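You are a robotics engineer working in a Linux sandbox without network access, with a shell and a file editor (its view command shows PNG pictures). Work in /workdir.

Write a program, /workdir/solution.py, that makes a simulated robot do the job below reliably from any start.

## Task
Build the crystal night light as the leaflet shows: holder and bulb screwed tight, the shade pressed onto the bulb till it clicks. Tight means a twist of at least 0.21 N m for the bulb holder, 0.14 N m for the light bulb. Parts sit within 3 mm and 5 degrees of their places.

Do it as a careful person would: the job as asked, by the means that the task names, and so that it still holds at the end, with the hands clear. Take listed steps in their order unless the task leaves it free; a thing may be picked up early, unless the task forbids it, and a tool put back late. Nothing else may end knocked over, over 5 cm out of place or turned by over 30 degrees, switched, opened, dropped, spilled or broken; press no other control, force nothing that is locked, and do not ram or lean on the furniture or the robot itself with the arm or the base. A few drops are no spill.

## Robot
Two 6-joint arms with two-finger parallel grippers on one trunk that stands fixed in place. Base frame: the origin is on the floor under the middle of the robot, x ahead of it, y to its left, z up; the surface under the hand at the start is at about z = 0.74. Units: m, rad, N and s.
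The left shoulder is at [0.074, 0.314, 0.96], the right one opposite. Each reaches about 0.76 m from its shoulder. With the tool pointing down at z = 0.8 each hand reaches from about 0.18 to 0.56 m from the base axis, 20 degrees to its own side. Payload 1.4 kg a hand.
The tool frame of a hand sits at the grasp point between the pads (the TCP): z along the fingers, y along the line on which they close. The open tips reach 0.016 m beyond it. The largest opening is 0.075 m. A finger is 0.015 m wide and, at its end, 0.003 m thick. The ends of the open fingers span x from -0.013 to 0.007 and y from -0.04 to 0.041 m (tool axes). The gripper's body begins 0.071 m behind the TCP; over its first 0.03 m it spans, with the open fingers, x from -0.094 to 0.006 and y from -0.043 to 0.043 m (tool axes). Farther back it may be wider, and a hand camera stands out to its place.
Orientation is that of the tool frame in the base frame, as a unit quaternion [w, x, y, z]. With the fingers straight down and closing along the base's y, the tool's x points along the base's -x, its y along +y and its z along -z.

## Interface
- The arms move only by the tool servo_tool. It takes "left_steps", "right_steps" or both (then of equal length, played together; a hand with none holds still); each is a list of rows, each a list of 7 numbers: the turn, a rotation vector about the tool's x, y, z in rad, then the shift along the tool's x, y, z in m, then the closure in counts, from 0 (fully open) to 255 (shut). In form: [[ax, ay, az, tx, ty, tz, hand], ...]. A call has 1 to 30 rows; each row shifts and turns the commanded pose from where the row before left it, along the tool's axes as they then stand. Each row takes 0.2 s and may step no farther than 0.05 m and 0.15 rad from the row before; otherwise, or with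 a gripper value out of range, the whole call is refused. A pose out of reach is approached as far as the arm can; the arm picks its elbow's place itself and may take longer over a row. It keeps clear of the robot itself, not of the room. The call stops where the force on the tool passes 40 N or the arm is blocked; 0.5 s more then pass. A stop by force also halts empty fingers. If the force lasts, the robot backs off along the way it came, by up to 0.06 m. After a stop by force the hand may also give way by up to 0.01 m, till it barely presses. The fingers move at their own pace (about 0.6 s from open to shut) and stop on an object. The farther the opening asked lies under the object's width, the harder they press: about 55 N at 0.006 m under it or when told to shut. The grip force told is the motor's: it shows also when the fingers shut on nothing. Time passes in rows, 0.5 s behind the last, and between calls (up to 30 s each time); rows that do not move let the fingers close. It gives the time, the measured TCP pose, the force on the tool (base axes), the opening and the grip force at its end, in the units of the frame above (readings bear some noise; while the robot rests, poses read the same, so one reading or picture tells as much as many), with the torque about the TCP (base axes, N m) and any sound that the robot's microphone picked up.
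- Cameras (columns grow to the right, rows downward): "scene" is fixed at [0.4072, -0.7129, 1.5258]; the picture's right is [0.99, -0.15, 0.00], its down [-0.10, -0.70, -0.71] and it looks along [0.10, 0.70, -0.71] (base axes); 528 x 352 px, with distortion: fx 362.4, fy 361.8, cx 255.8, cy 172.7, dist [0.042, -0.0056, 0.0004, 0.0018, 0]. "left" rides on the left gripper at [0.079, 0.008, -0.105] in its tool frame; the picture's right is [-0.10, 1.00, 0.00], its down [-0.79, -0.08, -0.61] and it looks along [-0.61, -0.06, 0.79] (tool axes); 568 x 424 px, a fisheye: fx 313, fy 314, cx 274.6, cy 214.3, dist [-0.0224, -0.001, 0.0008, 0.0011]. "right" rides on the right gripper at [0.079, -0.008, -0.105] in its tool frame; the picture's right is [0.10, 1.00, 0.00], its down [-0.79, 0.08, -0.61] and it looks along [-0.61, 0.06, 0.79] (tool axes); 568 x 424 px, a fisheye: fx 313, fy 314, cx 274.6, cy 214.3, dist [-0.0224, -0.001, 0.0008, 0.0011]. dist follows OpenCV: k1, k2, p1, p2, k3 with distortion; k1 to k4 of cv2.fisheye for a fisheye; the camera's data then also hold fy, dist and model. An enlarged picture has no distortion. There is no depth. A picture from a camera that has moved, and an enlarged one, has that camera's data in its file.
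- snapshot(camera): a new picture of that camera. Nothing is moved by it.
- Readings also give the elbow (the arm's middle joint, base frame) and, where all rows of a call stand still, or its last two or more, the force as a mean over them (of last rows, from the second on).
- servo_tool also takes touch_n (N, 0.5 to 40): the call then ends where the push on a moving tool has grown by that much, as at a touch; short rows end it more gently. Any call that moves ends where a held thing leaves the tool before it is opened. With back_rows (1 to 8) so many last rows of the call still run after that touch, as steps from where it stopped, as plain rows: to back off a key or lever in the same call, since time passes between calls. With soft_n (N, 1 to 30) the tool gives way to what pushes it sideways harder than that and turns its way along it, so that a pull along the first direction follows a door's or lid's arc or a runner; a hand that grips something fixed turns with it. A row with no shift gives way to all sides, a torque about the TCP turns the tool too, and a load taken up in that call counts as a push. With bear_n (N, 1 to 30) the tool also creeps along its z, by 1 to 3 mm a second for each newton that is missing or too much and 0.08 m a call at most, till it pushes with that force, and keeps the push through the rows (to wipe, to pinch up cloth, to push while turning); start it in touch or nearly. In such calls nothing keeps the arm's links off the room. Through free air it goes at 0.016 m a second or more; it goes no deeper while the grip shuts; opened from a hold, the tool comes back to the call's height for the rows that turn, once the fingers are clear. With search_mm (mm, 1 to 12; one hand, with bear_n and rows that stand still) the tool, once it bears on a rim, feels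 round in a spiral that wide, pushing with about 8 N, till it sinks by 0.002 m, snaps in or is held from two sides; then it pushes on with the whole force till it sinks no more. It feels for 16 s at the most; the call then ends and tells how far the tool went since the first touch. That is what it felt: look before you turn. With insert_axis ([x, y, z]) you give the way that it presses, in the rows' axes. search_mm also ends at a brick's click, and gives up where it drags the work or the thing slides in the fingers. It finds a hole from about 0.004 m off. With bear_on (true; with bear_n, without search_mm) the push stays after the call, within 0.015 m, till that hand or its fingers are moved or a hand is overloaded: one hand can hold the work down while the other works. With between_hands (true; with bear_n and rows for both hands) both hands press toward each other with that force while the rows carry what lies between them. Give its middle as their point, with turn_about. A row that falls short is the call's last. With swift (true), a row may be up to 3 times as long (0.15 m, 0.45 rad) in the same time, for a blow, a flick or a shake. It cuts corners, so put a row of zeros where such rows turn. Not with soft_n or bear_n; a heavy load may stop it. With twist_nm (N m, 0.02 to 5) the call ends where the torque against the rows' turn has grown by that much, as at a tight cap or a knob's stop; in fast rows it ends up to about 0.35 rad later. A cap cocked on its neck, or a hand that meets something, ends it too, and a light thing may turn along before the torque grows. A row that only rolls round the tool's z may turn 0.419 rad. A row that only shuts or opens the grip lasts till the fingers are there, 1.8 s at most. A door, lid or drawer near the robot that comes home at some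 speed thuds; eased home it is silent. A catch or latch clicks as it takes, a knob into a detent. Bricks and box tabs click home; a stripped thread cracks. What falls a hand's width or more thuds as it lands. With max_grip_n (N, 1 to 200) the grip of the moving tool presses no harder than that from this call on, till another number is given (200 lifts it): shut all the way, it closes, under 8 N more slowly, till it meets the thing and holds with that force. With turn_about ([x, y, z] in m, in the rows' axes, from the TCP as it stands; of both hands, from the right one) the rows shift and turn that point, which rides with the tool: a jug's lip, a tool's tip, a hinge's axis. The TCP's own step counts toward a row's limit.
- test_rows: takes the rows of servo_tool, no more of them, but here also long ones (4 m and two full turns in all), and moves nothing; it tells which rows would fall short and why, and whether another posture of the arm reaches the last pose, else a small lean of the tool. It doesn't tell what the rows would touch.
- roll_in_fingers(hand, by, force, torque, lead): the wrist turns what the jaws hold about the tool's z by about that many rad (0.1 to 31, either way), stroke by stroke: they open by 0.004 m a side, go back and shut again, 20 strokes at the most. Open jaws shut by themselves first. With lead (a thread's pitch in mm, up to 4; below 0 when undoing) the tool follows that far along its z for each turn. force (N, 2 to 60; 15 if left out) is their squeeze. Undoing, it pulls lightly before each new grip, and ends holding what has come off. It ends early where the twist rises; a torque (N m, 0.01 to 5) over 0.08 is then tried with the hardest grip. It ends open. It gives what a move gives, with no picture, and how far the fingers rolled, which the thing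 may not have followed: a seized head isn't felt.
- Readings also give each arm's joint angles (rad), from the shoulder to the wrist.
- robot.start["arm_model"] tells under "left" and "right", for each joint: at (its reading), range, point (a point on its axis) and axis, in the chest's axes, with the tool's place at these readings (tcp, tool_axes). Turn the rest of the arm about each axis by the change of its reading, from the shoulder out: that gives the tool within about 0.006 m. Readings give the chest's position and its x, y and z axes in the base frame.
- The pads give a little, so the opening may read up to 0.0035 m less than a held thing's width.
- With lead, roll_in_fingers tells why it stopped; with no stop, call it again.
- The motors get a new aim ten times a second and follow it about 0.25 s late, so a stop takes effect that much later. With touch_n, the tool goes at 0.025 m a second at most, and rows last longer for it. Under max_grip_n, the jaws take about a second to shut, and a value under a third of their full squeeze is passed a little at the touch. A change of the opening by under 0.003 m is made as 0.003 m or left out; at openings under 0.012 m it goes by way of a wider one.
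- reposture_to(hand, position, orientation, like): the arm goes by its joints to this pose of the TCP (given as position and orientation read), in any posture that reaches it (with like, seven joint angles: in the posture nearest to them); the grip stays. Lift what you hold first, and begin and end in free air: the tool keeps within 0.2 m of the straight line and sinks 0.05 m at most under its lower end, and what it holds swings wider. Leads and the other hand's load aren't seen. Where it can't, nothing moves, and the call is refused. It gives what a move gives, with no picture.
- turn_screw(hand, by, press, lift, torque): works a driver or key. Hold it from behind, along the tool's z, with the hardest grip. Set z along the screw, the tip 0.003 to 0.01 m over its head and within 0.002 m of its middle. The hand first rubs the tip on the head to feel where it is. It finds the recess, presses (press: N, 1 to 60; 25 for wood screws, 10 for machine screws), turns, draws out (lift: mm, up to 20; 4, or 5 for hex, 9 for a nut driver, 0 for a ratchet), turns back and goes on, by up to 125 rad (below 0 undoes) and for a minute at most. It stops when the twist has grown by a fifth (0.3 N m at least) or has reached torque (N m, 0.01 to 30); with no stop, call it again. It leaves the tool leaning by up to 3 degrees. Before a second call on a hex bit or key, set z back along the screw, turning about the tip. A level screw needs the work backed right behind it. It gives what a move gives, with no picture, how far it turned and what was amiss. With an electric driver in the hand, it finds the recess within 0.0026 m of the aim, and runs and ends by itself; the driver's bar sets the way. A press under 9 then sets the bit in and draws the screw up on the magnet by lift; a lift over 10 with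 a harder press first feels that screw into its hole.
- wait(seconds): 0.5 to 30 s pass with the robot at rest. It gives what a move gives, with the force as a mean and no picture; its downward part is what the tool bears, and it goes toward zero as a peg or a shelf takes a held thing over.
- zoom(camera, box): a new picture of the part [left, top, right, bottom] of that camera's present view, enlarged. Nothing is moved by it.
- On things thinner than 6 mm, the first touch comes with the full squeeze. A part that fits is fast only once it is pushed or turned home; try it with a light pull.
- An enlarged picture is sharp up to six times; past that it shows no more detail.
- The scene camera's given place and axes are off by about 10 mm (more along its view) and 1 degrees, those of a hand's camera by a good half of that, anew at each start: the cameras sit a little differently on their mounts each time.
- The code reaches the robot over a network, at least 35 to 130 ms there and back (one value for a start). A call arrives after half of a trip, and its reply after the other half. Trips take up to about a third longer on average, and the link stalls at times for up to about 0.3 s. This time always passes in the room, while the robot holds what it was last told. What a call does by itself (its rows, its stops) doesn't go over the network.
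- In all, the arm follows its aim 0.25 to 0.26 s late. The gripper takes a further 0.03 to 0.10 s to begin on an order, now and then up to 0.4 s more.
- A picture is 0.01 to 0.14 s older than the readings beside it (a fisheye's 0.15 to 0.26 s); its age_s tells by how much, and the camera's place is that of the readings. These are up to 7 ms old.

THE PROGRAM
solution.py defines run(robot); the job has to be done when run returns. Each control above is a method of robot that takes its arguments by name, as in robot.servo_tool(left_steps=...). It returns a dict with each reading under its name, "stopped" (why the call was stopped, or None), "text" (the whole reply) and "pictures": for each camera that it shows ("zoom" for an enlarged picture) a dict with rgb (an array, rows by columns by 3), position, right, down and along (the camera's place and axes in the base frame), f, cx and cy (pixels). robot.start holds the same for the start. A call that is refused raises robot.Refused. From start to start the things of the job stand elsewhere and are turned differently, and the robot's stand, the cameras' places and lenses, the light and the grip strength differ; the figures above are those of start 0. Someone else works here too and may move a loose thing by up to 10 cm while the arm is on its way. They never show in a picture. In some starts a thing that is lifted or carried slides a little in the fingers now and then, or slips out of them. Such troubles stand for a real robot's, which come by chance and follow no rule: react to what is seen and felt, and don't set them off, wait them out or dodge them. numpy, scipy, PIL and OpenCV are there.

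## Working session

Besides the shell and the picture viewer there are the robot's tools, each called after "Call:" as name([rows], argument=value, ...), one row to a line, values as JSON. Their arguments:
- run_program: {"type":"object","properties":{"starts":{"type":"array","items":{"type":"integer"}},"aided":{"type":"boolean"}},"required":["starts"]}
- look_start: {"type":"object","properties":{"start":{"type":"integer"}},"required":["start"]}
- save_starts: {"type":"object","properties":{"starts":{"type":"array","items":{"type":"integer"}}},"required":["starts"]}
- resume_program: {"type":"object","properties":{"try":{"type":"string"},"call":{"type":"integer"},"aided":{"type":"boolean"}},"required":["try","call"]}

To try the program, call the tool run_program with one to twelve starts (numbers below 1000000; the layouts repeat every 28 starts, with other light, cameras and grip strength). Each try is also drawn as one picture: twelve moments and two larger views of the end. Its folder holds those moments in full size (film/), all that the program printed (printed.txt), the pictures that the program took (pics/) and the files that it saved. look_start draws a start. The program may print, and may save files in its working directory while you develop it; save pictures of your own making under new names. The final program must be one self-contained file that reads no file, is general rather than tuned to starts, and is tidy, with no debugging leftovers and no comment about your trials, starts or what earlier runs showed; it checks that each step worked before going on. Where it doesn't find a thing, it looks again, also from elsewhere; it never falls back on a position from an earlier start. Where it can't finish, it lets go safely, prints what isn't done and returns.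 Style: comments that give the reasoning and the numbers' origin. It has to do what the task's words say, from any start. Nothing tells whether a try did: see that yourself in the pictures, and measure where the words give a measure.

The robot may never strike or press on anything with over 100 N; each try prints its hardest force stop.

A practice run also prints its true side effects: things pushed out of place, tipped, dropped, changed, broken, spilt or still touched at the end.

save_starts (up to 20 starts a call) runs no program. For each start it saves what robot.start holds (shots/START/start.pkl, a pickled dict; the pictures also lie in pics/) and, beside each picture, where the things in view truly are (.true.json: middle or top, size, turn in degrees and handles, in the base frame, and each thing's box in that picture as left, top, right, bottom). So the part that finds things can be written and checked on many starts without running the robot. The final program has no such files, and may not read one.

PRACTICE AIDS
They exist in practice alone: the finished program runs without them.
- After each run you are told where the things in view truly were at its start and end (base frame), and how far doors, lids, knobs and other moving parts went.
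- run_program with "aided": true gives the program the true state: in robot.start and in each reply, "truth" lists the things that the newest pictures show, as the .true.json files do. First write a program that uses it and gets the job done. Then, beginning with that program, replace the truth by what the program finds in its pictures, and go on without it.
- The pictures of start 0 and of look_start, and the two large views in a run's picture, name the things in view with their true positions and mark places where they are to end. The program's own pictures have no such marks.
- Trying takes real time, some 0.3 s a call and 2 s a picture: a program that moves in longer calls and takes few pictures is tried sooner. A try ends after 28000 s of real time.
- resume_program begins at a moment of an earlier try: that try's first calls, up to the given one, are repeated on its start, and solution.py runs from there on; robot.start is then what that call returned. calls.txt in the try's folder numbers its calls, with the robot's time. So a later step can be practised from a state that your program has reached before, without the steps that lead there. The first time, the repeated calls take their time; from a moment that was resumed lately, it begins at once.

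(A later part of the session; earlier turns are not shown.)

```bash
cd /workdir && cat src/f_arm.py
```

```text
# ----------------------------------------------------------------------------------------------
# An arm with its gripper and camera
# ----------------------------------------------------------------------------------------------
class Trouble(Exception):
    """A step did not work; the caller may try again another way."""


class Lost(Trouble):
    """A thing is not where it was believed to be."""

    def __init__(self, shape):
        super().__init__("the %s is not where it was" % shape.name)
        self.shape = shape


class Grip:
    """How a part is taken: where on its axis (m), how wide it is there, how hard (N), at which leans
    of the fingers against its axis it can go on the lamp, and its tilt when it lies (degrees)."""

    def __init__(self, place, width, force, leans, either_end=False, lying=0):
        self.place, self.width, self.force, self.either_end = place, width, force, either_end
        self.leans, self.lying = np.array(leans) * DEG, lying * DEG
        self.opening = min(WIDEST, width + 0.014)


WIDEST = 0.075
CLEAR_SIGHT = leaning(17 * DEG, np.pi)  # the middle of the camera's view past its fingers (tool axes)
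GRIPS = {
    COLLAR: Grip(0.0, 0.034, 14, (20, 70)),
    LARGE_BALL: Grip(0.0, 0.046, 14, (20, 80), True),
    BEAD: Grip(0.001, 0.024, 12, (20, 80), True),
    SMALL_BALL: Grip(0.0, 0.037, 12, (20, 90), True),
    DISH: Grip(0.004, 0.022, 14, (35, 65)),  # held more steeply, it would hide the rod from the camera
    SLEEVE: Grip(0.004, 0.022, 12, (20, 110), True, lying=90),
    HOLDER: Grip(0.003, 0.030, 15, (25, 100), lying=90),
    BULB: Grip(0.0142, 0.0418, 12, (25, 100), lying=72),
    SHADE: Grip(0.040, 0.0145, 30, (30, 70)),
}


class Hold:
    """A thing in the fingers, with its centre and axis in tool axes."""

    def __init__(self, thing, centre, axis):
        self.thing, self.centre, self.axis = thing, centre, axis

    def end(self):
        """The middle of the thing's lower end."""
        return self.centre + self.thing.shape.bottom * self.axis


def lean_of(axis):
    """Angle between a part's axis (tool axes) and the fingers, positive away from the camera."""
    return np.arctan2(-axis[..., 0], -axis[..., 2])


def hold_at(thing, lean, place, seat):
    """The hold at that lean in which the point at that place on the thing's axis lies at seat (tool axes)."""
    axis = attitude(0, lean).T @ UP
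    return Hold(thing, seat - place * axis, axis)


def pivoted(hold, by):
    return Hold(hold.thing, hold.centre, turn([0, by, 0]) @ hold.axis)


def upright(hold, centre, yaw):
    """Tool pose with that heading that holds the part upright at centre."""
    rot = attitude(yaw, lean_of(hold.axis))
    rot = swing(rot @ hold.axis, UP) @ rot
    return centre - rot @ hold.centre, rot


def closure_for(opening):
    return int(np.clip(round(255 * (1 - opening / WIDEST)), 0, 255))


class Arm:
    def __init__(self, robot, side, room):
        self.robot, self.side, self.room = robot, side, room
        self.q, self.heard = np.delete(robot.start[side + "_joint angles"], 2), ""
        self.read(robot.start)
        self.command = self.q.copy()
        self.closure, self.held, self.other = 0, None, None
        self.nudges = 0
        picture = robot.start["pictures"][side]
        p, rot, _ = forward(self.q, side)
        axes = nearest_rotation(np.c_[picture["right"], picture["down"], picture["along"]])
        self.cal = Calibration(side, rot.T @ (picture["position"] - p), rot.T @ axes)
        self.lens = View(picture)

    def read(self, reply):
        self.reply = reply
        reading = np.delete(reply[self.side + "_joint angles"], 2)  # the third reading is a dummy
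        self.slack = np.clip(reading - self.q, -PLAY, PLAY)
        self.q = reading - self.slack
        self.opening = reply[self.side + "_gripper_width"]
        self.heard += str(reply.get("heard") or "")

    def pose(self):
        return self.cal.tool(self.q)

    def heading(self, point):
        """The direction from the arm's first joint to a point."""
        return float(np.arctan2(point[1] - 0.3 * MIRROR[self.side][1], point[0] - 0.06))

    def span(self, points):
        """Distance of points from the first joint's axis."""
        return np.hypot(points[..., 0] - 0.06, points[..., 1] - 0.3 * MIRROR[self.side][1])

    def lever(self, point):
        """Level distance of a point from the shoulder joint's axis."""
        return self.span(point) - 0.02

    def reach(self, p, rot, room=0.04):
        q = self.cal.joints(p, rot)
        if np.any(joint_room(q) < room):
            raise Trouble("out of reach")
        return q

    # ---- moving ----
    def send(self, commands, rest=1, pause=0, may_stop=False, **options):
        """Plays joint commands as servo rows, with still rows before and after; tells whether all ran."""
        commands = [self.command] * (1 + pause) + list(commands)
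        commands += commands[-1:] * rest
        p, rot, _ = forward(commands, self.side)
        rows = [[*map(float, rotvec(rot[i].T @ rot[i + 1])), *map(float, rot[i].T @ (p[i + 1] - p[i])), self.closure]
                for i in range(len(p) - 1)]
        for i in range(0, len(rows), 30):  # a call takes 30 rows
            reply = self.robot.servo_tool(**{self.side + "_steps": rows[i:i + 30]}, **options)
            self.read(reply)
            self.other.read(reply)
            self.command = commands[min(i + 30, len(rows))]
            cut = reply["stopped"] or any("out of reach" in key for key in reply)
            if cut:
                # This sets the commands of both arms to where they stand.
                self.command, self.other.command = self.q.copy(), self.other.q.copy()
            self.feel_load(reply["stopped"] or "")
            if reply["stopped"] and not may_stop:
                raise Trouble("the %s arm was stopped: %s" % (self.side, reply["stopped"]))
            if cut:
                return False
        return True

    def feel_load(self, stopped):
        """Raises Lost if the thing is no longer between the fingers (whose pads give 3.5 mm)."""
        if self.held and (self.opening < GRIPS[self.held.thing.shape].width - 0.006 or "left the tool" in stopped):
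            thing = self.unload()
            thing.centre[2] = TABLE + thing.shape.reach
            raise Lost(thing.shape)

    def unload(self):
        """Notes that the thing in the hand stays where it is now."""
        hold, (p, rot) = self.held, self.pose()
        hold.thing.centre, hold.thing.axis, self.held = p + rot @ hold.centre, rot @ hold.axis, None
        return hold.thing

    def relax(self):
        """Takes the command back to where the arm stands, so that it no longer pushes."""
        self.send(list(np.linspace(self.command, self.q, 10)[1:]), may_stop=True)

    def follow(self, path, step=0.04, swing_step=0.14, rest=1, **options):
        """Takes the joints along a path.  Each command leads its joint by the friction's lag."""
        at, lead, commands = self.q, self.command - self.q, [self.command]
        for q in path:
            move, lag = q - at, friction_lag(q)
            way = np.sign(move)
            sliding = (lead * way > 0.6 * lag) & (lead * way < 1.6 * lag + 0.004) & (np.abs(move) < 0.03)
            moves = np.abs(move) > 0.0015
            lead = np.where(moves & ~sliding, way * lag, lead)
            at = np.where(moves, q, at)
            commands.append(at + lead)
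        fine = np.concatenate([np.linspace(a, b, 41)[1:] for a, b in zip(commands, commands[1:])])
        fine = np.r_[[self.command], fine]
        p, rot, _ = forward(fine, self.side)
        turned = np.linalg.norm(np.diff(rot, axis=0), axis=(1, 2)) / np.sqrt(2)
        rows = np.r_[0, np.cumsum(np.maximum(np.linalg.norm(np.diff(p, axis=0), axis=1) / step, turned / swing_step) + 1e-9)]
        marks = np.linspace(0, rows[-1], int(np.ceil(rows[-1])) + 1)[1:]
        return self.send(list(np.array([np.interp(marks, rows, j) for j in fine.T]).T), rest, **options)

    def straight(self, p, rot, pivot=np.zeros(3)):
        """Joint path on which the point pivot (tool axes) goes straight to its place at that pose."""
        p0, rot0 = self.pose()
        a, b, spin = p0 + rot0 @ pivot, p + rot @ pivot, rotvec(rot @ rot0.T)
        share = np.linspace(0, 1, 2 + int(max(norm(b - a) / 0.012, norm(spin) / 0.08)))[1:]
        rots = np.array([turn(s * spin) @ rot0 for s in share])
        return self.reach(a + share[:, None] * (b - a) - rots @ pivot, rots, 0.0)

    def line(self, p, rot=None, step=0.025, pivot=np.zeros(3), **options):
        return self.follow(self.straight(p, self.pose()[1] if rot is None else rot, pivot), step, **options)

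    def back_off(self, shift, step=0.025):
        """Shifts the hand straight by that much, or by as much of it as is in reach."""
        p, rot = self.pose()
        share = np.linspace(0, 1, 9)[1:, None]
        path = self.cal.joints(p + share * shift, rot)
        path = path[np.logical_and.accumulate(joint_room(path) > 0.01)]
        if len(path):
            self.follow(path, step, rest=2)

    def settle(self, p, rot, point=np.zeros(3), level=0.0008, height=0.0012, tilt=0.025, tries=8):
        """Nudges the hand till its point (tool axes) is that near its place at the pose.

        A joint that moves at all moves by jumps, so each nudge uses the joints that do least harm.
        """
        def miss(q):
            now, axes = self.cal.tool(q)
            return np.r_[(p + rot @ point - now - axes @ point) / [level, level, height], rotvec(rot @ axes.T) / tilt]

        def worst(e):
            return max(norm(e[:2]), abs(e[2]), norm(e[3:]))

        for _ in range(tries):
            e = miss(self.q)
            if worst(e) < 1:
                break
            jac = np.array([e - miss(self.q + 1e-3 * d) for d in np.eye(6)]).T / 1e-3
            lead, lag = self.command - self.q, friction_lag(self.q)
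            options = []
            for bits in range(1, 64):
                used = (bits >> np.arange(6)) % 2
                move = np.linalg.lstsq(jac * used, e, rcond=1e-6)[0] * used
                rest = e - jac @ move
                doubt = jac * used * JUMP * np.where(move * lead > 0, 1, 1.4)
                options.append((worst(rest) > 0.6, rest @ rest + np.sum(doubt ** 2), bits, move))
            move = min(options)[3]
            way = np.sign(move)
            goal = np.where(way, self.q + move + way * np.maximum(lead * way + 0.0005, 0.8 * lag), self.command)
            if not self.send(list(np.linspace(self.command, goal, 3 + int(np.abs(move).max() / 0.03))[1:])):
                break
            self.nudges += 1
        return worst(miss(self.q))

    def poise(self, p, rot, point, height, level):
        """Settles the hand's point that far over its place at the pose, on the arc on which it will sink."""
        q = self.reach(p, rot, 0.0)
        q[1] -= height / self.lever(p + rot @ point)
        return self.settle(*self.cal.tool(q), point, level, 0.003, 0.03)

    def sink(self, p, rot, point):
        """Lowers the hand's point to its height at the pose; gives how far from its place it ends.

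        The lamp's top is level with the shoulder, so that joint alone takes the hand straight down
        there.  The others, whose jumps would throw it aside, are eased off till friction holds them.
        """
        def miss():
            now, axes = self.pose()
            return now + axes @ point - p - rot @ point

        lag = friction_lag(self.q)
        command = self.q + 0.5 * (self.command - self.q) - 0.2 * lag * self.slack / PLAY
        for _ in range(3):
            if miss()[2] < 0.002 or norm(miss()[:2]) > 0.005:
                break
            command[1] = max(self.command[1], self.q[1] + lag[1]) + miss()[2] / self.lever(p + rot @ point)
            eased = np.r_[command[0], self.command[1], command[2:]]
            self.send(list(np.linspace(eased, command, 2 + int((command[1] - eased[1]) / 0.012))))
        return miss()

    def grip(self, opening, force=None):
        """Opens to that width or, given a force (N), shuts on what lies between the fingers."""
        self.closure = 255 if force else closure_for(opening)
        self.send([], rest=1, **({"max_grip_n": force} if force else {}))

    # ---- keeping clear ----
    def spheres(self, q, opening=None, load=True):
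        """Centres and radii of the spheres that cover the hand, its load, wrist and forearm."""
        p, rot, joints = forward(q + self.cal.x[:6], self.side)
        hand = hand_spheres(self.opening if opening is None else opening)
        if self.held and load:
            hold, shape = self.held, self.held.thing.shape
            e = np.array(across(hold.axis))
            for radius, lo, hi, soft in np.array(SOLIDS[shape]) * 1e-3:
                size = min(radius, (hi - lo) / 2)
                ring = np.r_[e, -e, (e + e[::-1] * [[1], [-1]]) * 0.707, -(e + e[::-1] * [[1], [-1]]) * 0.707]
                for z in (lo + size, hi - size):
                    hand = np.r_[hand, np.c_[hold.centre + z * hold.axis + ring * (radius - size), [size] * 8]]
        centres = p[..., None, :] + np.einsum("...ij,nj->...ni", rot, hand[:, :3])
        share = np.array([0, 0.25, 0.5, 0.75])[:, None]
        links = np.concatenate([joints[..., 4:5, :], joints[..., 3:4, :] * (1 - share) + joints[..., 2:3, :] * share], -2)
        return np.concatenate([centres, links], -2) + self.cal.shift, np.r_[hand[:, 3], [0.04] * 5]

    def clearance(self, q, opening=None, skip=(), load=True):
        centres, radii = self.spheres(q, opening, load)
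        skip = list(skip) + ([self.held.thing.shape] if self.held else [])
        d = np.minimum(self.room.floor_distance(centres), self.room.distance(centres, skip))
        theirs, sizes = self.other.spheres(self.other.q)
        big = sizes > 0.012
        d = np.minimum(d, (np.linalg.norm(centres[..., None, :] - theirs[big], axis=-1) - sizes[big] - 0.015).min(-1))
        return (d - radii).min(-1)

    def route(self, goal, margin=0.03):
        """Joint waypoints to the goal that keep the margin, but for a cone round each end."""
        ends = np.array([self.q, goal])
        spare, (places, rots) = self.clearance(ends), self.cal.tool(ends)

        def shortfall(stops):
            q = np.concatenate([np.linspace(a, b, 3 + int(np.abs(b - a).max() / 0.06)) for a, b in zip(stops, stops[1:])])
            away = np.linalg.norm(self.cal.tool(q)[0][:, None] - places, axis=2)
            return float(np.max(np.minimum(margin, (spare - 0.004 + 0.15 * away).min(1)) - self.clearance(q)))

        def raised(k):
            """The end itself, and poses over it that are in reach, leaning more where they must."""
            found = [[]]
            for height in (places[k][2] + 0.05, 0.9, 1.0, 1.08):
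                for tip in (0.0, 0.3, 0.6):
                    q = self.cal.joints(np.r_[places[k][:2], height], rots[k] @ turn([0, -tip, 0]))
                    if height > places[k][2] + 0.02 and joint_room(q) > 0.05:
                        found.append([q])
                        break
            return found

        between = [[]] + [[self.cal.joints(np.array([0.06, 0.3 * MIRROR[self.side][1], z]) + 0.33 * leaning(np.pi / 2, -b), attitude(-b, 0.7))]
                          for z in (1.02, 1.12) for b in (ends[:, 0].mean() * MIRROR[self.side][1],)]
        ways = [[self.q] + a + m + b + [goal] for a in raised(0) for b in raised(1) for m in between]
        ways.sort(key=lambda w: np.abs(np.diff(w, axis=0) * [2, 2, 2, 1, 1, 0.5]).max(1).sum() + 0.1 * len(w))
        best, least = None, np.inf
        for way in ways:
            short = shortfall(way)
            if short < least:
                best, least = way, short
            if least <= 0:
                break
        if least > 0.6 * margin:
            raise Trouble("no clear way")
        return best[1:]

    def travel(self, goal, step=0.04, rest=1):
        stops = self.route(goal)
        for q in stops:
            if not self.follow([q], step, rest=rest if q is stops[-1] else 0):
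                raise Trouble("the arm was stopped on its way")
        # The command can't be read back.  A miss that friction doesn't explain means it is elsewhere.
        miss, lag = self.q - goal, friction_lag(goal)
        self.command = self.command + miss - np.clip(miss, -lag, lag)

    def park(self):
        """Moves the hand out to the side, well over the table and clear of the other arm."""
        mirror = MIRROR[self.side]
        q = self.reach(np.array([0.28, 0.46, 1.0]) * mirror, attitude(0.63 * mirror[1], 0.5))
        if np.abs(q - self.q).max() > 0.1:
            self.travel(q)

    # ---- seeing ----
    def view(self, picture):
        q = self.cal.readings(picture) - self.slack
        view = View(picture, *self.cal.camera(q))
        view.q, view.opening = q, self.opening
        view.tool = self.cal.tool(q)
        return view

    def snapshot(self):
        return self.view(self.robot.snapshot(camera=self.side)["pictures"][self.side])

    def aim(self, points):
        """Where points lie in the camera's whole picture as the arm now stands."""
        self.lens.eye, self.lens.axes = self.cal.camera(self.q)
        return self.lens.project(points)

    def sees(self, point, within=0.35):
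        """Whether a point is near and in the part of the picture that the hand leaves free."""
        p, rot = self.pose()
        sight = rot.T @ (point - p) - self.cal.eye
        return norm(sight) < within and angle(sight, CLEAR_SIGHT) < 22 * DEG

    def zoom(self, centre, radius):
        """An enlarged picture of the ball of that radius round the centre."""
        u = self.aim(centre)
        half = np.clip(radius * self.lens.scale(centre), 48, 200)  # 48 px is six times enlarged
        if np.any(np.abs(u - self.lens.size / 2) > self.lens.size / 2 + half / 2):
            raise Trouble("out of the camera's view")
        u = np.clip(u, half, self.lens.size - half)
        box = [int(x) for x in np.r_[np.round(u) - int(half), np.round(u) + int(half)]]
        return self.view(self.robot.zoom(camera=self.side, box=box)["pictures"]["zoom"])
```

```bash
cd /workdir && cat src/g_eyes.py src/h_hands.py
```

```text
# ----------------------------------------------------------------------------------------------
# Close looks: at the fingertips, at a thing whose place is about known, at what the hand holds
# ----------------------------------------------------------------------------------------------
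class Eyes:
    def __init__(self, robot):
        self.robot, self.room = robot, Room()
        self.left, self.right = Arm(robot, "left", self.room), Arm(robot, "right", self.room)
        self.left.other, self.right.other = self.right, self.left
        self.lamp = [FOOT]  # what has been put together so far
        # Where the left camera saw the rod's tip when a part last went on.  So far over the table
        # the calibrated arm reads heights between 1 mm too low and 7 mm too high.
        self.rod_tip = (TABLE + ROD_TOP + 0.003) * UP

    def say(self, *words):
        pass

    def show(self, view, fits, *words, quiet=False):
        pass

    def truth(self, *shapes):
        pass

    def shift_lamp(self, point):
        """Notes that the lamp's axis runs through that point."""
        for shape in self.lamp:
            thing = self.room.things[shape]
            thing.centre = np.r_[point[:2], thing.centre[2]]

    def find_fingertips(self, arm):
        """Tells the calibration in which directions the camera sees the ends of its own fingers."""
        found = []
        for sign in (-1, 1):
            corner = Fingertip.CORNER + [0, sign * arm.opening / 2, 0]
            p, rot = arm.pose()
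            view = arm.zoom(p + rot @ (corner - [0.005, 0, 0.008]), 0.032)
            (p, rot), view.tool = view.tool, None
            fit = self.match(view, Fingertip(rot, sign), p + rot @ corner, [UP], 0.022, 1e-4)
            self.show(view, [fit], "tip", rot.T @ (fit.centre - p - rot @ corner) * 1000)
            if fit.score < 0.8:
                return
            found.append((corner, unit(fit.centre - view.eye) @ view.axes))
        arm.cal.tips += found

    def placed(self):
        """The things whose places are known, those in a hand included."""
        things = {shape: thing for shape, thing in self.room.things.items() if thing.score > 0}
        for arm in (self.left, self.right):
            if arm.held:
                (p, rot), shape = arm.pose(), arm.held.thing.shape
                things[shape] = Thing(shape, p + rot @ arm.held.centre, rot @ arm.held.axis)
        return things

    def close_up(self, arm, shape, centre, doubt):
        """An enlarged picture of a part, which knows the things that may hide some of it."""
        view = arm.zoom(centre, 1.1 * shape.size + doubt)
        own = {ROD: [FOOT], SHAFT: [FOOT], CANDLE: [FOOT, SLEEVE, HOLDER, BULB]}.get(shape, [shape])
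        sight = np.linspace(view.eye, centre, 30)
        view.screens = [t for s, t in self.placed().items() if s not in own and t.distance(sight).min() < shape.size]
        return view

    def match(self, view, shape, centre, axes, doubt, lean=0.15):
        """The best fit of a part that lies within doubt (m) of centre with one of those axes."""
        d = centre - view.eye
        steps = int(doubt / norm(d) / 0.05 + 0.5)
        poses = [(centre + d * 0.05 * k, a) for k in sorted(range(-steps, steps + 1), key=abs) for a in axes]
        fits = [refine(view, f, max(doubt / 2, 0.002), lean) for f in search(view, shape, poses, doubt)]
        return max(fits, key=lambda f: f.support, default=Fit(shape, centre, axes[0]))

    def measure(self, arm, thing, doubt=0.008, least=0.5):
        """Looks closely at a thing that stands about where it is believed to, and takes the new pose."""
        shape = thing.shape
        view = self.close_up(arm, shape, thing.centre, doubt)
        tilt_known = shape in self.lamp or shape in BALLS  # a ball's axis doesn't show from the side
        fit = self.match(view, shape, thing.centre, [thing.axis], doubt, 0.03 if tilt_known else 0.15)
        if fit.score < 0.65 and not tilt_known:  # it may lie otherwise than it seemed
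            axes = [swing(UP, thing.axis) @ a for a in tilted(range(6, 31, 6), 6)]
            fit = max(fit, self.match(view, shape, thing.centre, axes, max(doubt, 0.01)), key=lambda f: f.support)
        self.show(view, [fit], "measure", (fit.centre - thing.centre) * 1000, angle(fit.axis, thing.axis) / DEG)
        if fit.score < least or fit.shown < 0.35:
            raise Lost(FOOT if shape in self.lamp else shape)
        thing.centre = fit.centre
        if shape in self.lamp:
            self.shift_lamp(fit.centre)
        elif not tilt_known:
            thing.axis = fit.axis
        return fit

    def find_rod(self, arm, tip, doubt):
        """The place of the rod's tip."""
        view = self.close_up(arm, ROD, tip - 0.014 * UP, doubt)
        fit = self.match(view, ROD, tip, [UP], doubt, 0.02)
        last = self.rod_tip if norm(self.rod_tip - tip) < 0.02 else tip

        def likelihood(fit, way):
            """The score, less a hundredth for each millimetre that way from where the tip last was."""
            return fit.score - min(0.1, 10 * abs((fit.centre - last) @ way))

        # The shaft fits at any height, so the rod's end alone has to tell that.
        starts = [np.r_[fit.centre[:2], last[2] + dz] for dz in np.linspace(-0.0075, 0.0075, 11)]
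        fit = max((refine(view, Fit(ROD_END, start, UP), 0.003, 0.02, 0.0006) for start in starts), key=lambda f: likelihood(f, UP))
        # A highlight may pass for its edge and make it seem farther off, so it is also tried at its last distance.
        ray = fit.centre - view.eye
        sight = unit(flat(ray))
        there = view.eye + ray * ((last - view.eye) @ sight) / (ray @ sight)
        starts = [fit.centre] + [there + aside * cross(UP, sight) for aside in (-0.0005, 0, 0.0005)]
        fit = max((refine(view, Fit(ROD, start, UP), 0.001, 0.02, 0.0004) for start in starts), key=lambda f: likelihood(f, sight))
        self.show(view, [fit], "rod", (fit.centre - tip) * 1000, fit.axis[:2] / DEG)
        if fit.score < 0.55:
            raise Lost(FOOT)
        self.shift_lamp(fit.centre)
        return fit.centre

    def check_hold(self, arm, doubt=0.005):
        """Measures how the part sits in the fingers; gives how far it has shifted there."""
        hold, (p, rot) = arm.held, arm.pose()
        shape = hold.thing.shape
        view = arm.zoom(p + rot @ hold.centre, 1.1 * shape.reach + doubt)
        p, rot = view.tool

        def look(swings, wide):
            """It can slide between the pads and swing about the line through them, by those degrees."""
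            place = GRIPS[shape].place
            axes = [rot @ pivoted(hold, a * DEG).axis for a in swings]
            return [self.match(view, shape, p + rot @ (hold.centre + place * hold.axis) - place * a, [a], wide, 0.04) for a in axes]

        # Mostly it sits as before, so another pose has to have a fifth more support.
        fit = look([0], doubt)[0]
        for least, swings, wide in ((0.9, (-8, -4, 4, 8), doubt), (0.62, range(-40, 41, 5), 0.012)):
            if fit.score < least:
                other = max(look(swings, wide), key=lambda f: f.support)
                fit = other if other.support > fit.support + 0.2 * abs(fit.support) else fit
        centre, axis = rot.T @ (fit.centre - p), rot.T @ fit.axis
        self.show(view, [fit], "hold", (centre - hold.centre) * 1000, angle(axis, hold.axis) / DEG, centre * 1000, lean_of(axis) / DEG, axis[1] / DEG)
        if fit.score < 0.4:
            raise Trouble("the %s is not seen in the fingers" % shape.name)
        shift, hold.centre = norm(centre - hold.centre), centre
        if shape not in BALLS or angle(axis, hold.axis) > 6 * DEG:  # a ball's axis shows only roughly
            hold.axis = axis
        return shift


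# ----------------------------------------------------------------------------------------------
# Taking things and putting them down
# ----------------------------------------------------------------------------------------------
ANY_LEAN = np.array([-130, 131]) * DEG
# Where on the pads (x, z) the part may sit, from the safest place to the corner of the fingers.
SEATS = np.array([(-2, 0, 4), (-1, 0, 8), (0, 0, 10), (0.8, 0, 11.5), (1.4, 0, 12.5), (2, 0, 13.4)]) * 1e-3


class Grasp:
    def __init__(self, p, rot, hold, cost, seat):
        self.p, self.rot, self.hold, self.cost = p, rot, hold, cost
        self.kind = (round(lean_of(hold.axis) / DEG), seat)  # grasps of one kind hold the part alike


class Hands(Finder):
    def __init__(self, robot):
        super().__init__(robot)
        self.tried = {}

    def grasps(self, arm, thing, leans):
        """The ways to take a thing at such leans that are in reach and clear of the rest, cheapest first."""
        shape, grip = thing.shape, GRIPS[thing.shape]
        ends = [thing.axis, -thing.axis] if grip.either_end else [thing.axis]
        yaws = np.array([turn(UP * a) for a in np.arange(0, 360, 10) * DEG])
        local = (yaws[:, None] @ np.array([attitude(0, a) for a in np.arange(*leans, 5 * DEG)])).reshape(-1, 3, 3)
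        rot = np.concatenate([np.c_[np.array(across(a)).T, a] @ local for a in ends])
        axis = np.repeat(ends, len(local), 0)
        keep = (rot[:, 2, 2] < 0.05) & (np.abs(rot[:, 2, 1]) < 0.3) & (joint_room(arm.cal.joints(thing.centre, rot)) > -0.1)
        i, k = np.repeat(np.flatnonzero(keep), len(SEATS)), np.tile(np.arange(len(SEATS)), keep.sum())
        rot, axis = rot[i], axis[i]
        p = thing.centre + axis * grip.place - np.einsum("nij,nj->ni", rot, SEATS[k])
        q = arm.cal.joints(p, rot)
        room = np.minimum(joint_room(q), joint_room(arm.cal.joints(p + 0.045 * UP, rot)))
        rot, axis, p, q, room, k = (a[room > 0.08] for a in (rot, axis, p, q, room, k))
        if not len(q):
            return []
        centres, radii = arm.spheres(q, grip.opening, load=False)
        tips = np.r_[TIPS, np.zeros(len(radii) - len(TIPS), bool)]
        floor = self.room.floor_distance(centres) - radii
        others = self.room.distance(centres, [shape]) - radii
        itself = (thing.distance(centres) - radii).min(1)
        low, near, far = floor[:, tips].min(1), others[:, tips].min(1), np.minimum(floor, others)[:, ~tips].min(1)
        ok = (low > 0.0008) & (near > 0.001) & (far > 0.004) & (itself > 0.001)
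        cost = (0.25 * k + 300 * over_by(0.0025, low) + 400 * over_by(0.006, near) + 100 * over_by(0.02, far)
                + 4 * over_by(0.4, room) + 4 * np.abs(rot[:, 2, 1]) + 0.3 * np.abs(q[:, 5]))
        for failed in self.tried.get(shape, []):  # a grasp that has not worked is not tried again soon
            cost += 1.5 * (np.linalg.norm(rot - failed, axis=(1, 2)) < 0.5)
        return [Grasp(p[n], rot[n], Hold(thing, rot[n].T @ (thing.centre - p[n]), rot[n].T @ axis[n]), cost[n], k[n])
                for n in np.argsort(cost) if ok[n]]

    def take(self, arm, grasp):
        """Goes over the thing, looks at it on the way down, grips it and lifts it.

        It stops short and gives False if, seen from near, the thing is turned otherwise than planned.
        """
        thing, rot, seat = grasp.hold.thing, grasp.rot, grasp.hold.centre
        grip, planned = GRIPS[thing.shape], thing.axis
        sign = np.sign(planned @ rot @ grasp.hold.axis)
        self.tried.setdefault(thing.shape, []).append(rot)
        arm.closure = closure_for(grip.opening)
        arm.travel(arm.reach(grasp.p + 0.045 * UP, rot), rest=2)
        for height, doubt, least in ((0.016, 0.012, 0.5), (0.004, 0.004, 0.4)):
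            self.measure(arm, thing, doubt, least)
            if angle(thing.axis, planned) > 10 * DEG:
                self.tried[thing.shape].pop()
                return False
            arm.line(thing.centre - rot @ seat + height * UP, rot, 0.012)
        self.measure(arm, thing, 0.003, 0.4)
        n = arm.nudges
        self.say("at grasp", arm.settle(thing.centre - rot @ seat, rot, seat, 0.0012, 0.0009, 0.035), arm.nudges - n, (arm.pose()[0] - thing.centre + rot @ seat) * 1000)
        arm.grip(0, grip.force)
        self.say("gripped", arm.opening, arm.reply[arm.side + "_grasp_force"])
        if abs(arm.opening - grip.width + 0.001) > 0.0035:
            raise Trouble("the %s is not squarely between the fingers" % thing.shape.name)
        p, rot = arm.pose()
        arm.held = Hold(thing, rot.T @ (thing.centre - p) * [1, 0, 1], unit(rot.T @ thing.axis * sign * [1, 0, 1]))
        arm.back_off(0.04 * UP)
        self.check_hold(arm)
        self.tried[thing.shape].pop()
        return True

    def let_go(self, arm):
        arm.grip(GRIPS[arm.unload().shape].opening)

    def free_spots(self, arm, thing):
        """Level places with room round them, those that suit the arm and lie near the thing first."""
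        x, y = np.meshgrid(np.arange(max(0.26, self.room.front + 0.07), 0.56, 0.02), np.arange(-0.46, 0.46, 0.02))
        spots = np.c_[x.ravel(), y.ravel(), [TABLE + 0.012] * x.size]
        edges = np.min([np.abs(b.outside(spots)) for b in self.room.boards], 0)
        space = self.room.distance(spots, [thing.shape]) - thing.shape.reach
        cost = (10 * np.abs(arm.span(spots) - 0.37) + 60 * over_by(0.05, space) + 10 * over_by(0.12, np.abs(spots[:, 1]))
                + 2 * np.linalg.norm(flat(thing.centre - spots), axis=1))
        found = []
        for n in np.argsort(cost):
            if edges[n] > thing.shape.reach + 0.005 and space[n] > 0.02 and all(norm(spots[n] - s) > 0.06 for s in found):
                found.append(spots[n])
        return [np.r_[s[:2], self.room.level(s)] for s in found[:5]]

    def rests(self, user, thing, tilt):
        """Ways for a thing to rest at free spots: standing if it can, or else lying at that tilt with
        its top as near to the robot's side as the wrist may allow."""
        shape = thing.shape
        ways = [(0.0, 0)] * (shape is not BULB) + [(tilt, a) for a in (180, 130, -130, 95, -95, 60, -60, 0) if tilt > 0.3]
        spots = self.free_spots(user, thing)
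        for tilt, azimuth in ways:
            for spot in spots:
                axis = leaning(tilt, user.heading(spot) + azimuth * DEG)
                yield Thing(shape, spot + shape.depth(axis) * UP, axis)

    def lying_tilt(self, thing):
        """A ball rests at any tilt; a thing that is upside down can only be laid on its side at first."""
        return GRIPS[thing.shape].lying or min(angle(thing.axis, UP), np.pi / 2)

    def best_grasp(self, arm, thing, fitness):
        """The cheapest grasp, counting what the fitness function makes of its hold; None if there is none."""
        grasps = self.grasps(arm, thing, GRIPS[thing.shape].leans)
        holds = {grasp.kind[0]: grasp.hold for grasp in reversed(grasps)}
        # The hold will come out a few degrees off the plan, and should still do then.
        extra = {lean: fitness(hold) + 2 * sum(np.isinf(fitness(pivoted(hold, by * DEG))) for by in (-4, 4))
                 for lean, hold in holds.items()}
        for grasp in grasps:  # a ball's bore is known well enough only once the ball stands on its flat
            grasp.cost += extra[grasp.kind[0]] + 5 * (thing.shape in BALLS and thing.axis[2] < 0.99)
        return min((g for g in grasps if np.isfinite(g.cost)), key=lambda g: g.cost, default=None)

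    def plan_shift(self, user, thing, fitness):
        """An arm, its grasp and its way to put the thing down, so that the user arm can then take it
        for the lamp, with the cost of the worst of the three grasps; failing that, any shift."""
        best = (np.inf, None, None, None)
        for arm in (user, user.other):
            picks = {g.kind: g for g in reversed(self.grasps(arm, thing, ANY_LEAN))}
            for there in self.rests(user, thing, self.lying_tilt(thing)) if picks else ():
                pairs = [(picks[g.kind], g) for g in self.grasps(arm, there, ANY_LEAN) if g.kind in picks]
                if pairs:
                    pick, drop = min(pairs, key=lambda pair: pair[0].cost + pair[1].cost)
                    then = self.best_grasp(user, there, fitness)
                    cost = max(pick.cost, drop.cost, then.cost if then else 20) + 0.5 * (arm is not user)
                    best = min(best, (cost, arm, pick, drop), key=lambda plan: plan[0])
                    if cost < max(2.5, pick.cost + 0.6):
                        return best
        return best

    def put_down(self, arm, there, rot):
        """Sets the thing in the hand down at that place, with the tool turned about like rot."""
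        hold, shape = arm.held, there.shape
        axis, hand = there.axis * np.sign(there.axis @ rot @ hold.axis), hand_spheres(GRIPS[shape].opening)
        level = self.room.level(there.centre)

        def over(height):
            """The pose in which the thing, or else the hand, is that far over the surface."""
            now = swing(rot @ hold.axis, axis) @ rot if angle(rot @ hold.axis, axis) < 0.2 else rot
            depth = max(shape.depth(now @ hold.axis), np.max(hand[:, 3] - (hand[:, :3] - hold.centre) @ now[2]) + 0.001)
            return np.r_[there.centre[:2], level + depth + height] - now @ hold.centre, now

        arm.travel(arm.reach(*over(0.03)), rest=2)
        try:
            self.check_hold(arm)
        except Trouble:
            pass  # the fingers still feel it, and it has to go down all the same
        arm.line(*over(0.006), 0.012)
        arm.settle(*over(0.0), hold.centre, 0.004, 0.001, 0.03, 4)
        self.let_go(arm)
        arm.back_off(0.045 * UP)

    def set_aside(self, arm):
        """Puts down whatever the hand holds at a free spot, as nearly at rest as the hold allows."""
        hold, shape, options = arm.held, arm.held.thing.shape, []
        self.say("SET ASIDE", shape.name)
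        for spot, aside, lean in product(self.free_spots(arm, hold.thing), range(-120, 121, 30), range(-40, 71, 5)):
            rot = attitude(arm.heading(spot) + aside * DEG, lean * DEG)
            axis = rot @ hold.axis
            there = Thing(shape, spot + shape.depth(axis) * UP, axis)
            q = arm.cal.joints(there.centre - rot @ hold.centre + np.outer([0, 0.045], UP), rot)
            if joint_room(q).min() > 0.12:
                tilt = np.arccos(abs(axis[2])) if GRIPS[shape].either_end else angle(axis, UP)
                # It should stand, or else lie, and the hand should not have to let it fall for want of room.
                fall = over_by(0.001, arm.clearance(q[0], GRIPS[shape].opening, load=False))
                cost = 4 * min(tilt + (shape is BULB), abs(tilt - (GRIPS[shape].lying or np.pi / 2)) + 0.3) + 300 * fall
                options.append((cost + 4 * over_by(0.35, joint_room(q).min()) + 0.1 * abs(aside * DEG), there, rot))
        if not options:
            raise Trouble("there is no place to put the %s down" % shape.name)
        self.put_down(arm, *min(options, key=lambda option: option[0])[1:])

    def examine(self, user, shape):
        """Finds out just how a loose part lies, with the camera that gets nearest to it."""
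        if not self.knows(shape):
            self.locate(shape)
        centre = self.room.things[shape].centre
        arm = user.other if user.span(centre) > max(0.68, user.other.span(centre)) else user
        self.look_round(arm, centre)
        (self.inspect_ball if shape in BALLS else self.inspect)(arm, self.room.things[shape])

    def plan_fetch(self, user, thing, fitness, keen):
        """The next move toward getting a part into that hand: an arm, its grasp and, unless that is the
        hold wanted, how to put down again what it takes.  If keen, a poor grasp is bettered by a shift."""
        pick = self.best_grasp(user, thing, fitness)
        plan = (pick.cost if pick else np.inf, user, pick, None)
        if not pick or keen and pick.cost > 3.5:
            shift = self.plan_shift(user, thing, fitness)
            plan = shift if shift[0] + 1 < plan[0] else plan
        if not plan[2] and thing.shape in BALLS:  # a ball can be brought nearer without regard to its bore
            thing.axis = UP
            plan = self.plan_shift(user, thing, fitness)
        loose = [self.room.things[s] for s in self.neighbours(thing.centre) if s not in (thing.shape, FOOT)]
        for other in sorted(loose, key=lambda t: t.distance(thing.centre)):
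            if not plan[2] and other.distance(thing.centre) < thing.shape.reach + 0.03:  # it may be in the way
                self.examine(user, other.shape)
                plan = self.plan_shift(user, self.room.things[other.shape], lambda hold: 0.0)
        if not plan[2]:
            raise Trouble("there is no way to take the %s" % thing.shape.name)
        self.say("=== grasp", plan[2].hold.thing.shape.name, plan[1].side, "shift" if plan[3] else "", plan[0], plan[2].kind, angle(plan[2].rot[:, 2], -UP) / DEG)
        return plan[1:]

    def fetch(self, user, shape, fitness):
        """Gets a part into that hand, in a hold for which the fitness function gives a finite cost."""
        for arm in (user, user.other):
            if arm.held and not (arm is user and arm.held.thing.shape is shape and np.isfinite(fitness(arm.held))):
                self.set_aside(arm)
        shifts, examined = 0, False
        for _ in range(8):
            if user.held:
                return
            if not examined:
                self.examine(user, shape)
            arm, pick, drop = self.plan_fetch(user, self.room.things[shape], fitness, shifts < 2)
            self.truth(shape)
            arm.other.park()
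            examined = True
            if self.take(arm, pick) and drop:
                self.put_down(arm, drop.hold.thing, drop.rot)
                shifts, examined = shifts + 1, False
        if not user.held:
            raise Trouble("the %s could not be taken" % shape.name)
```

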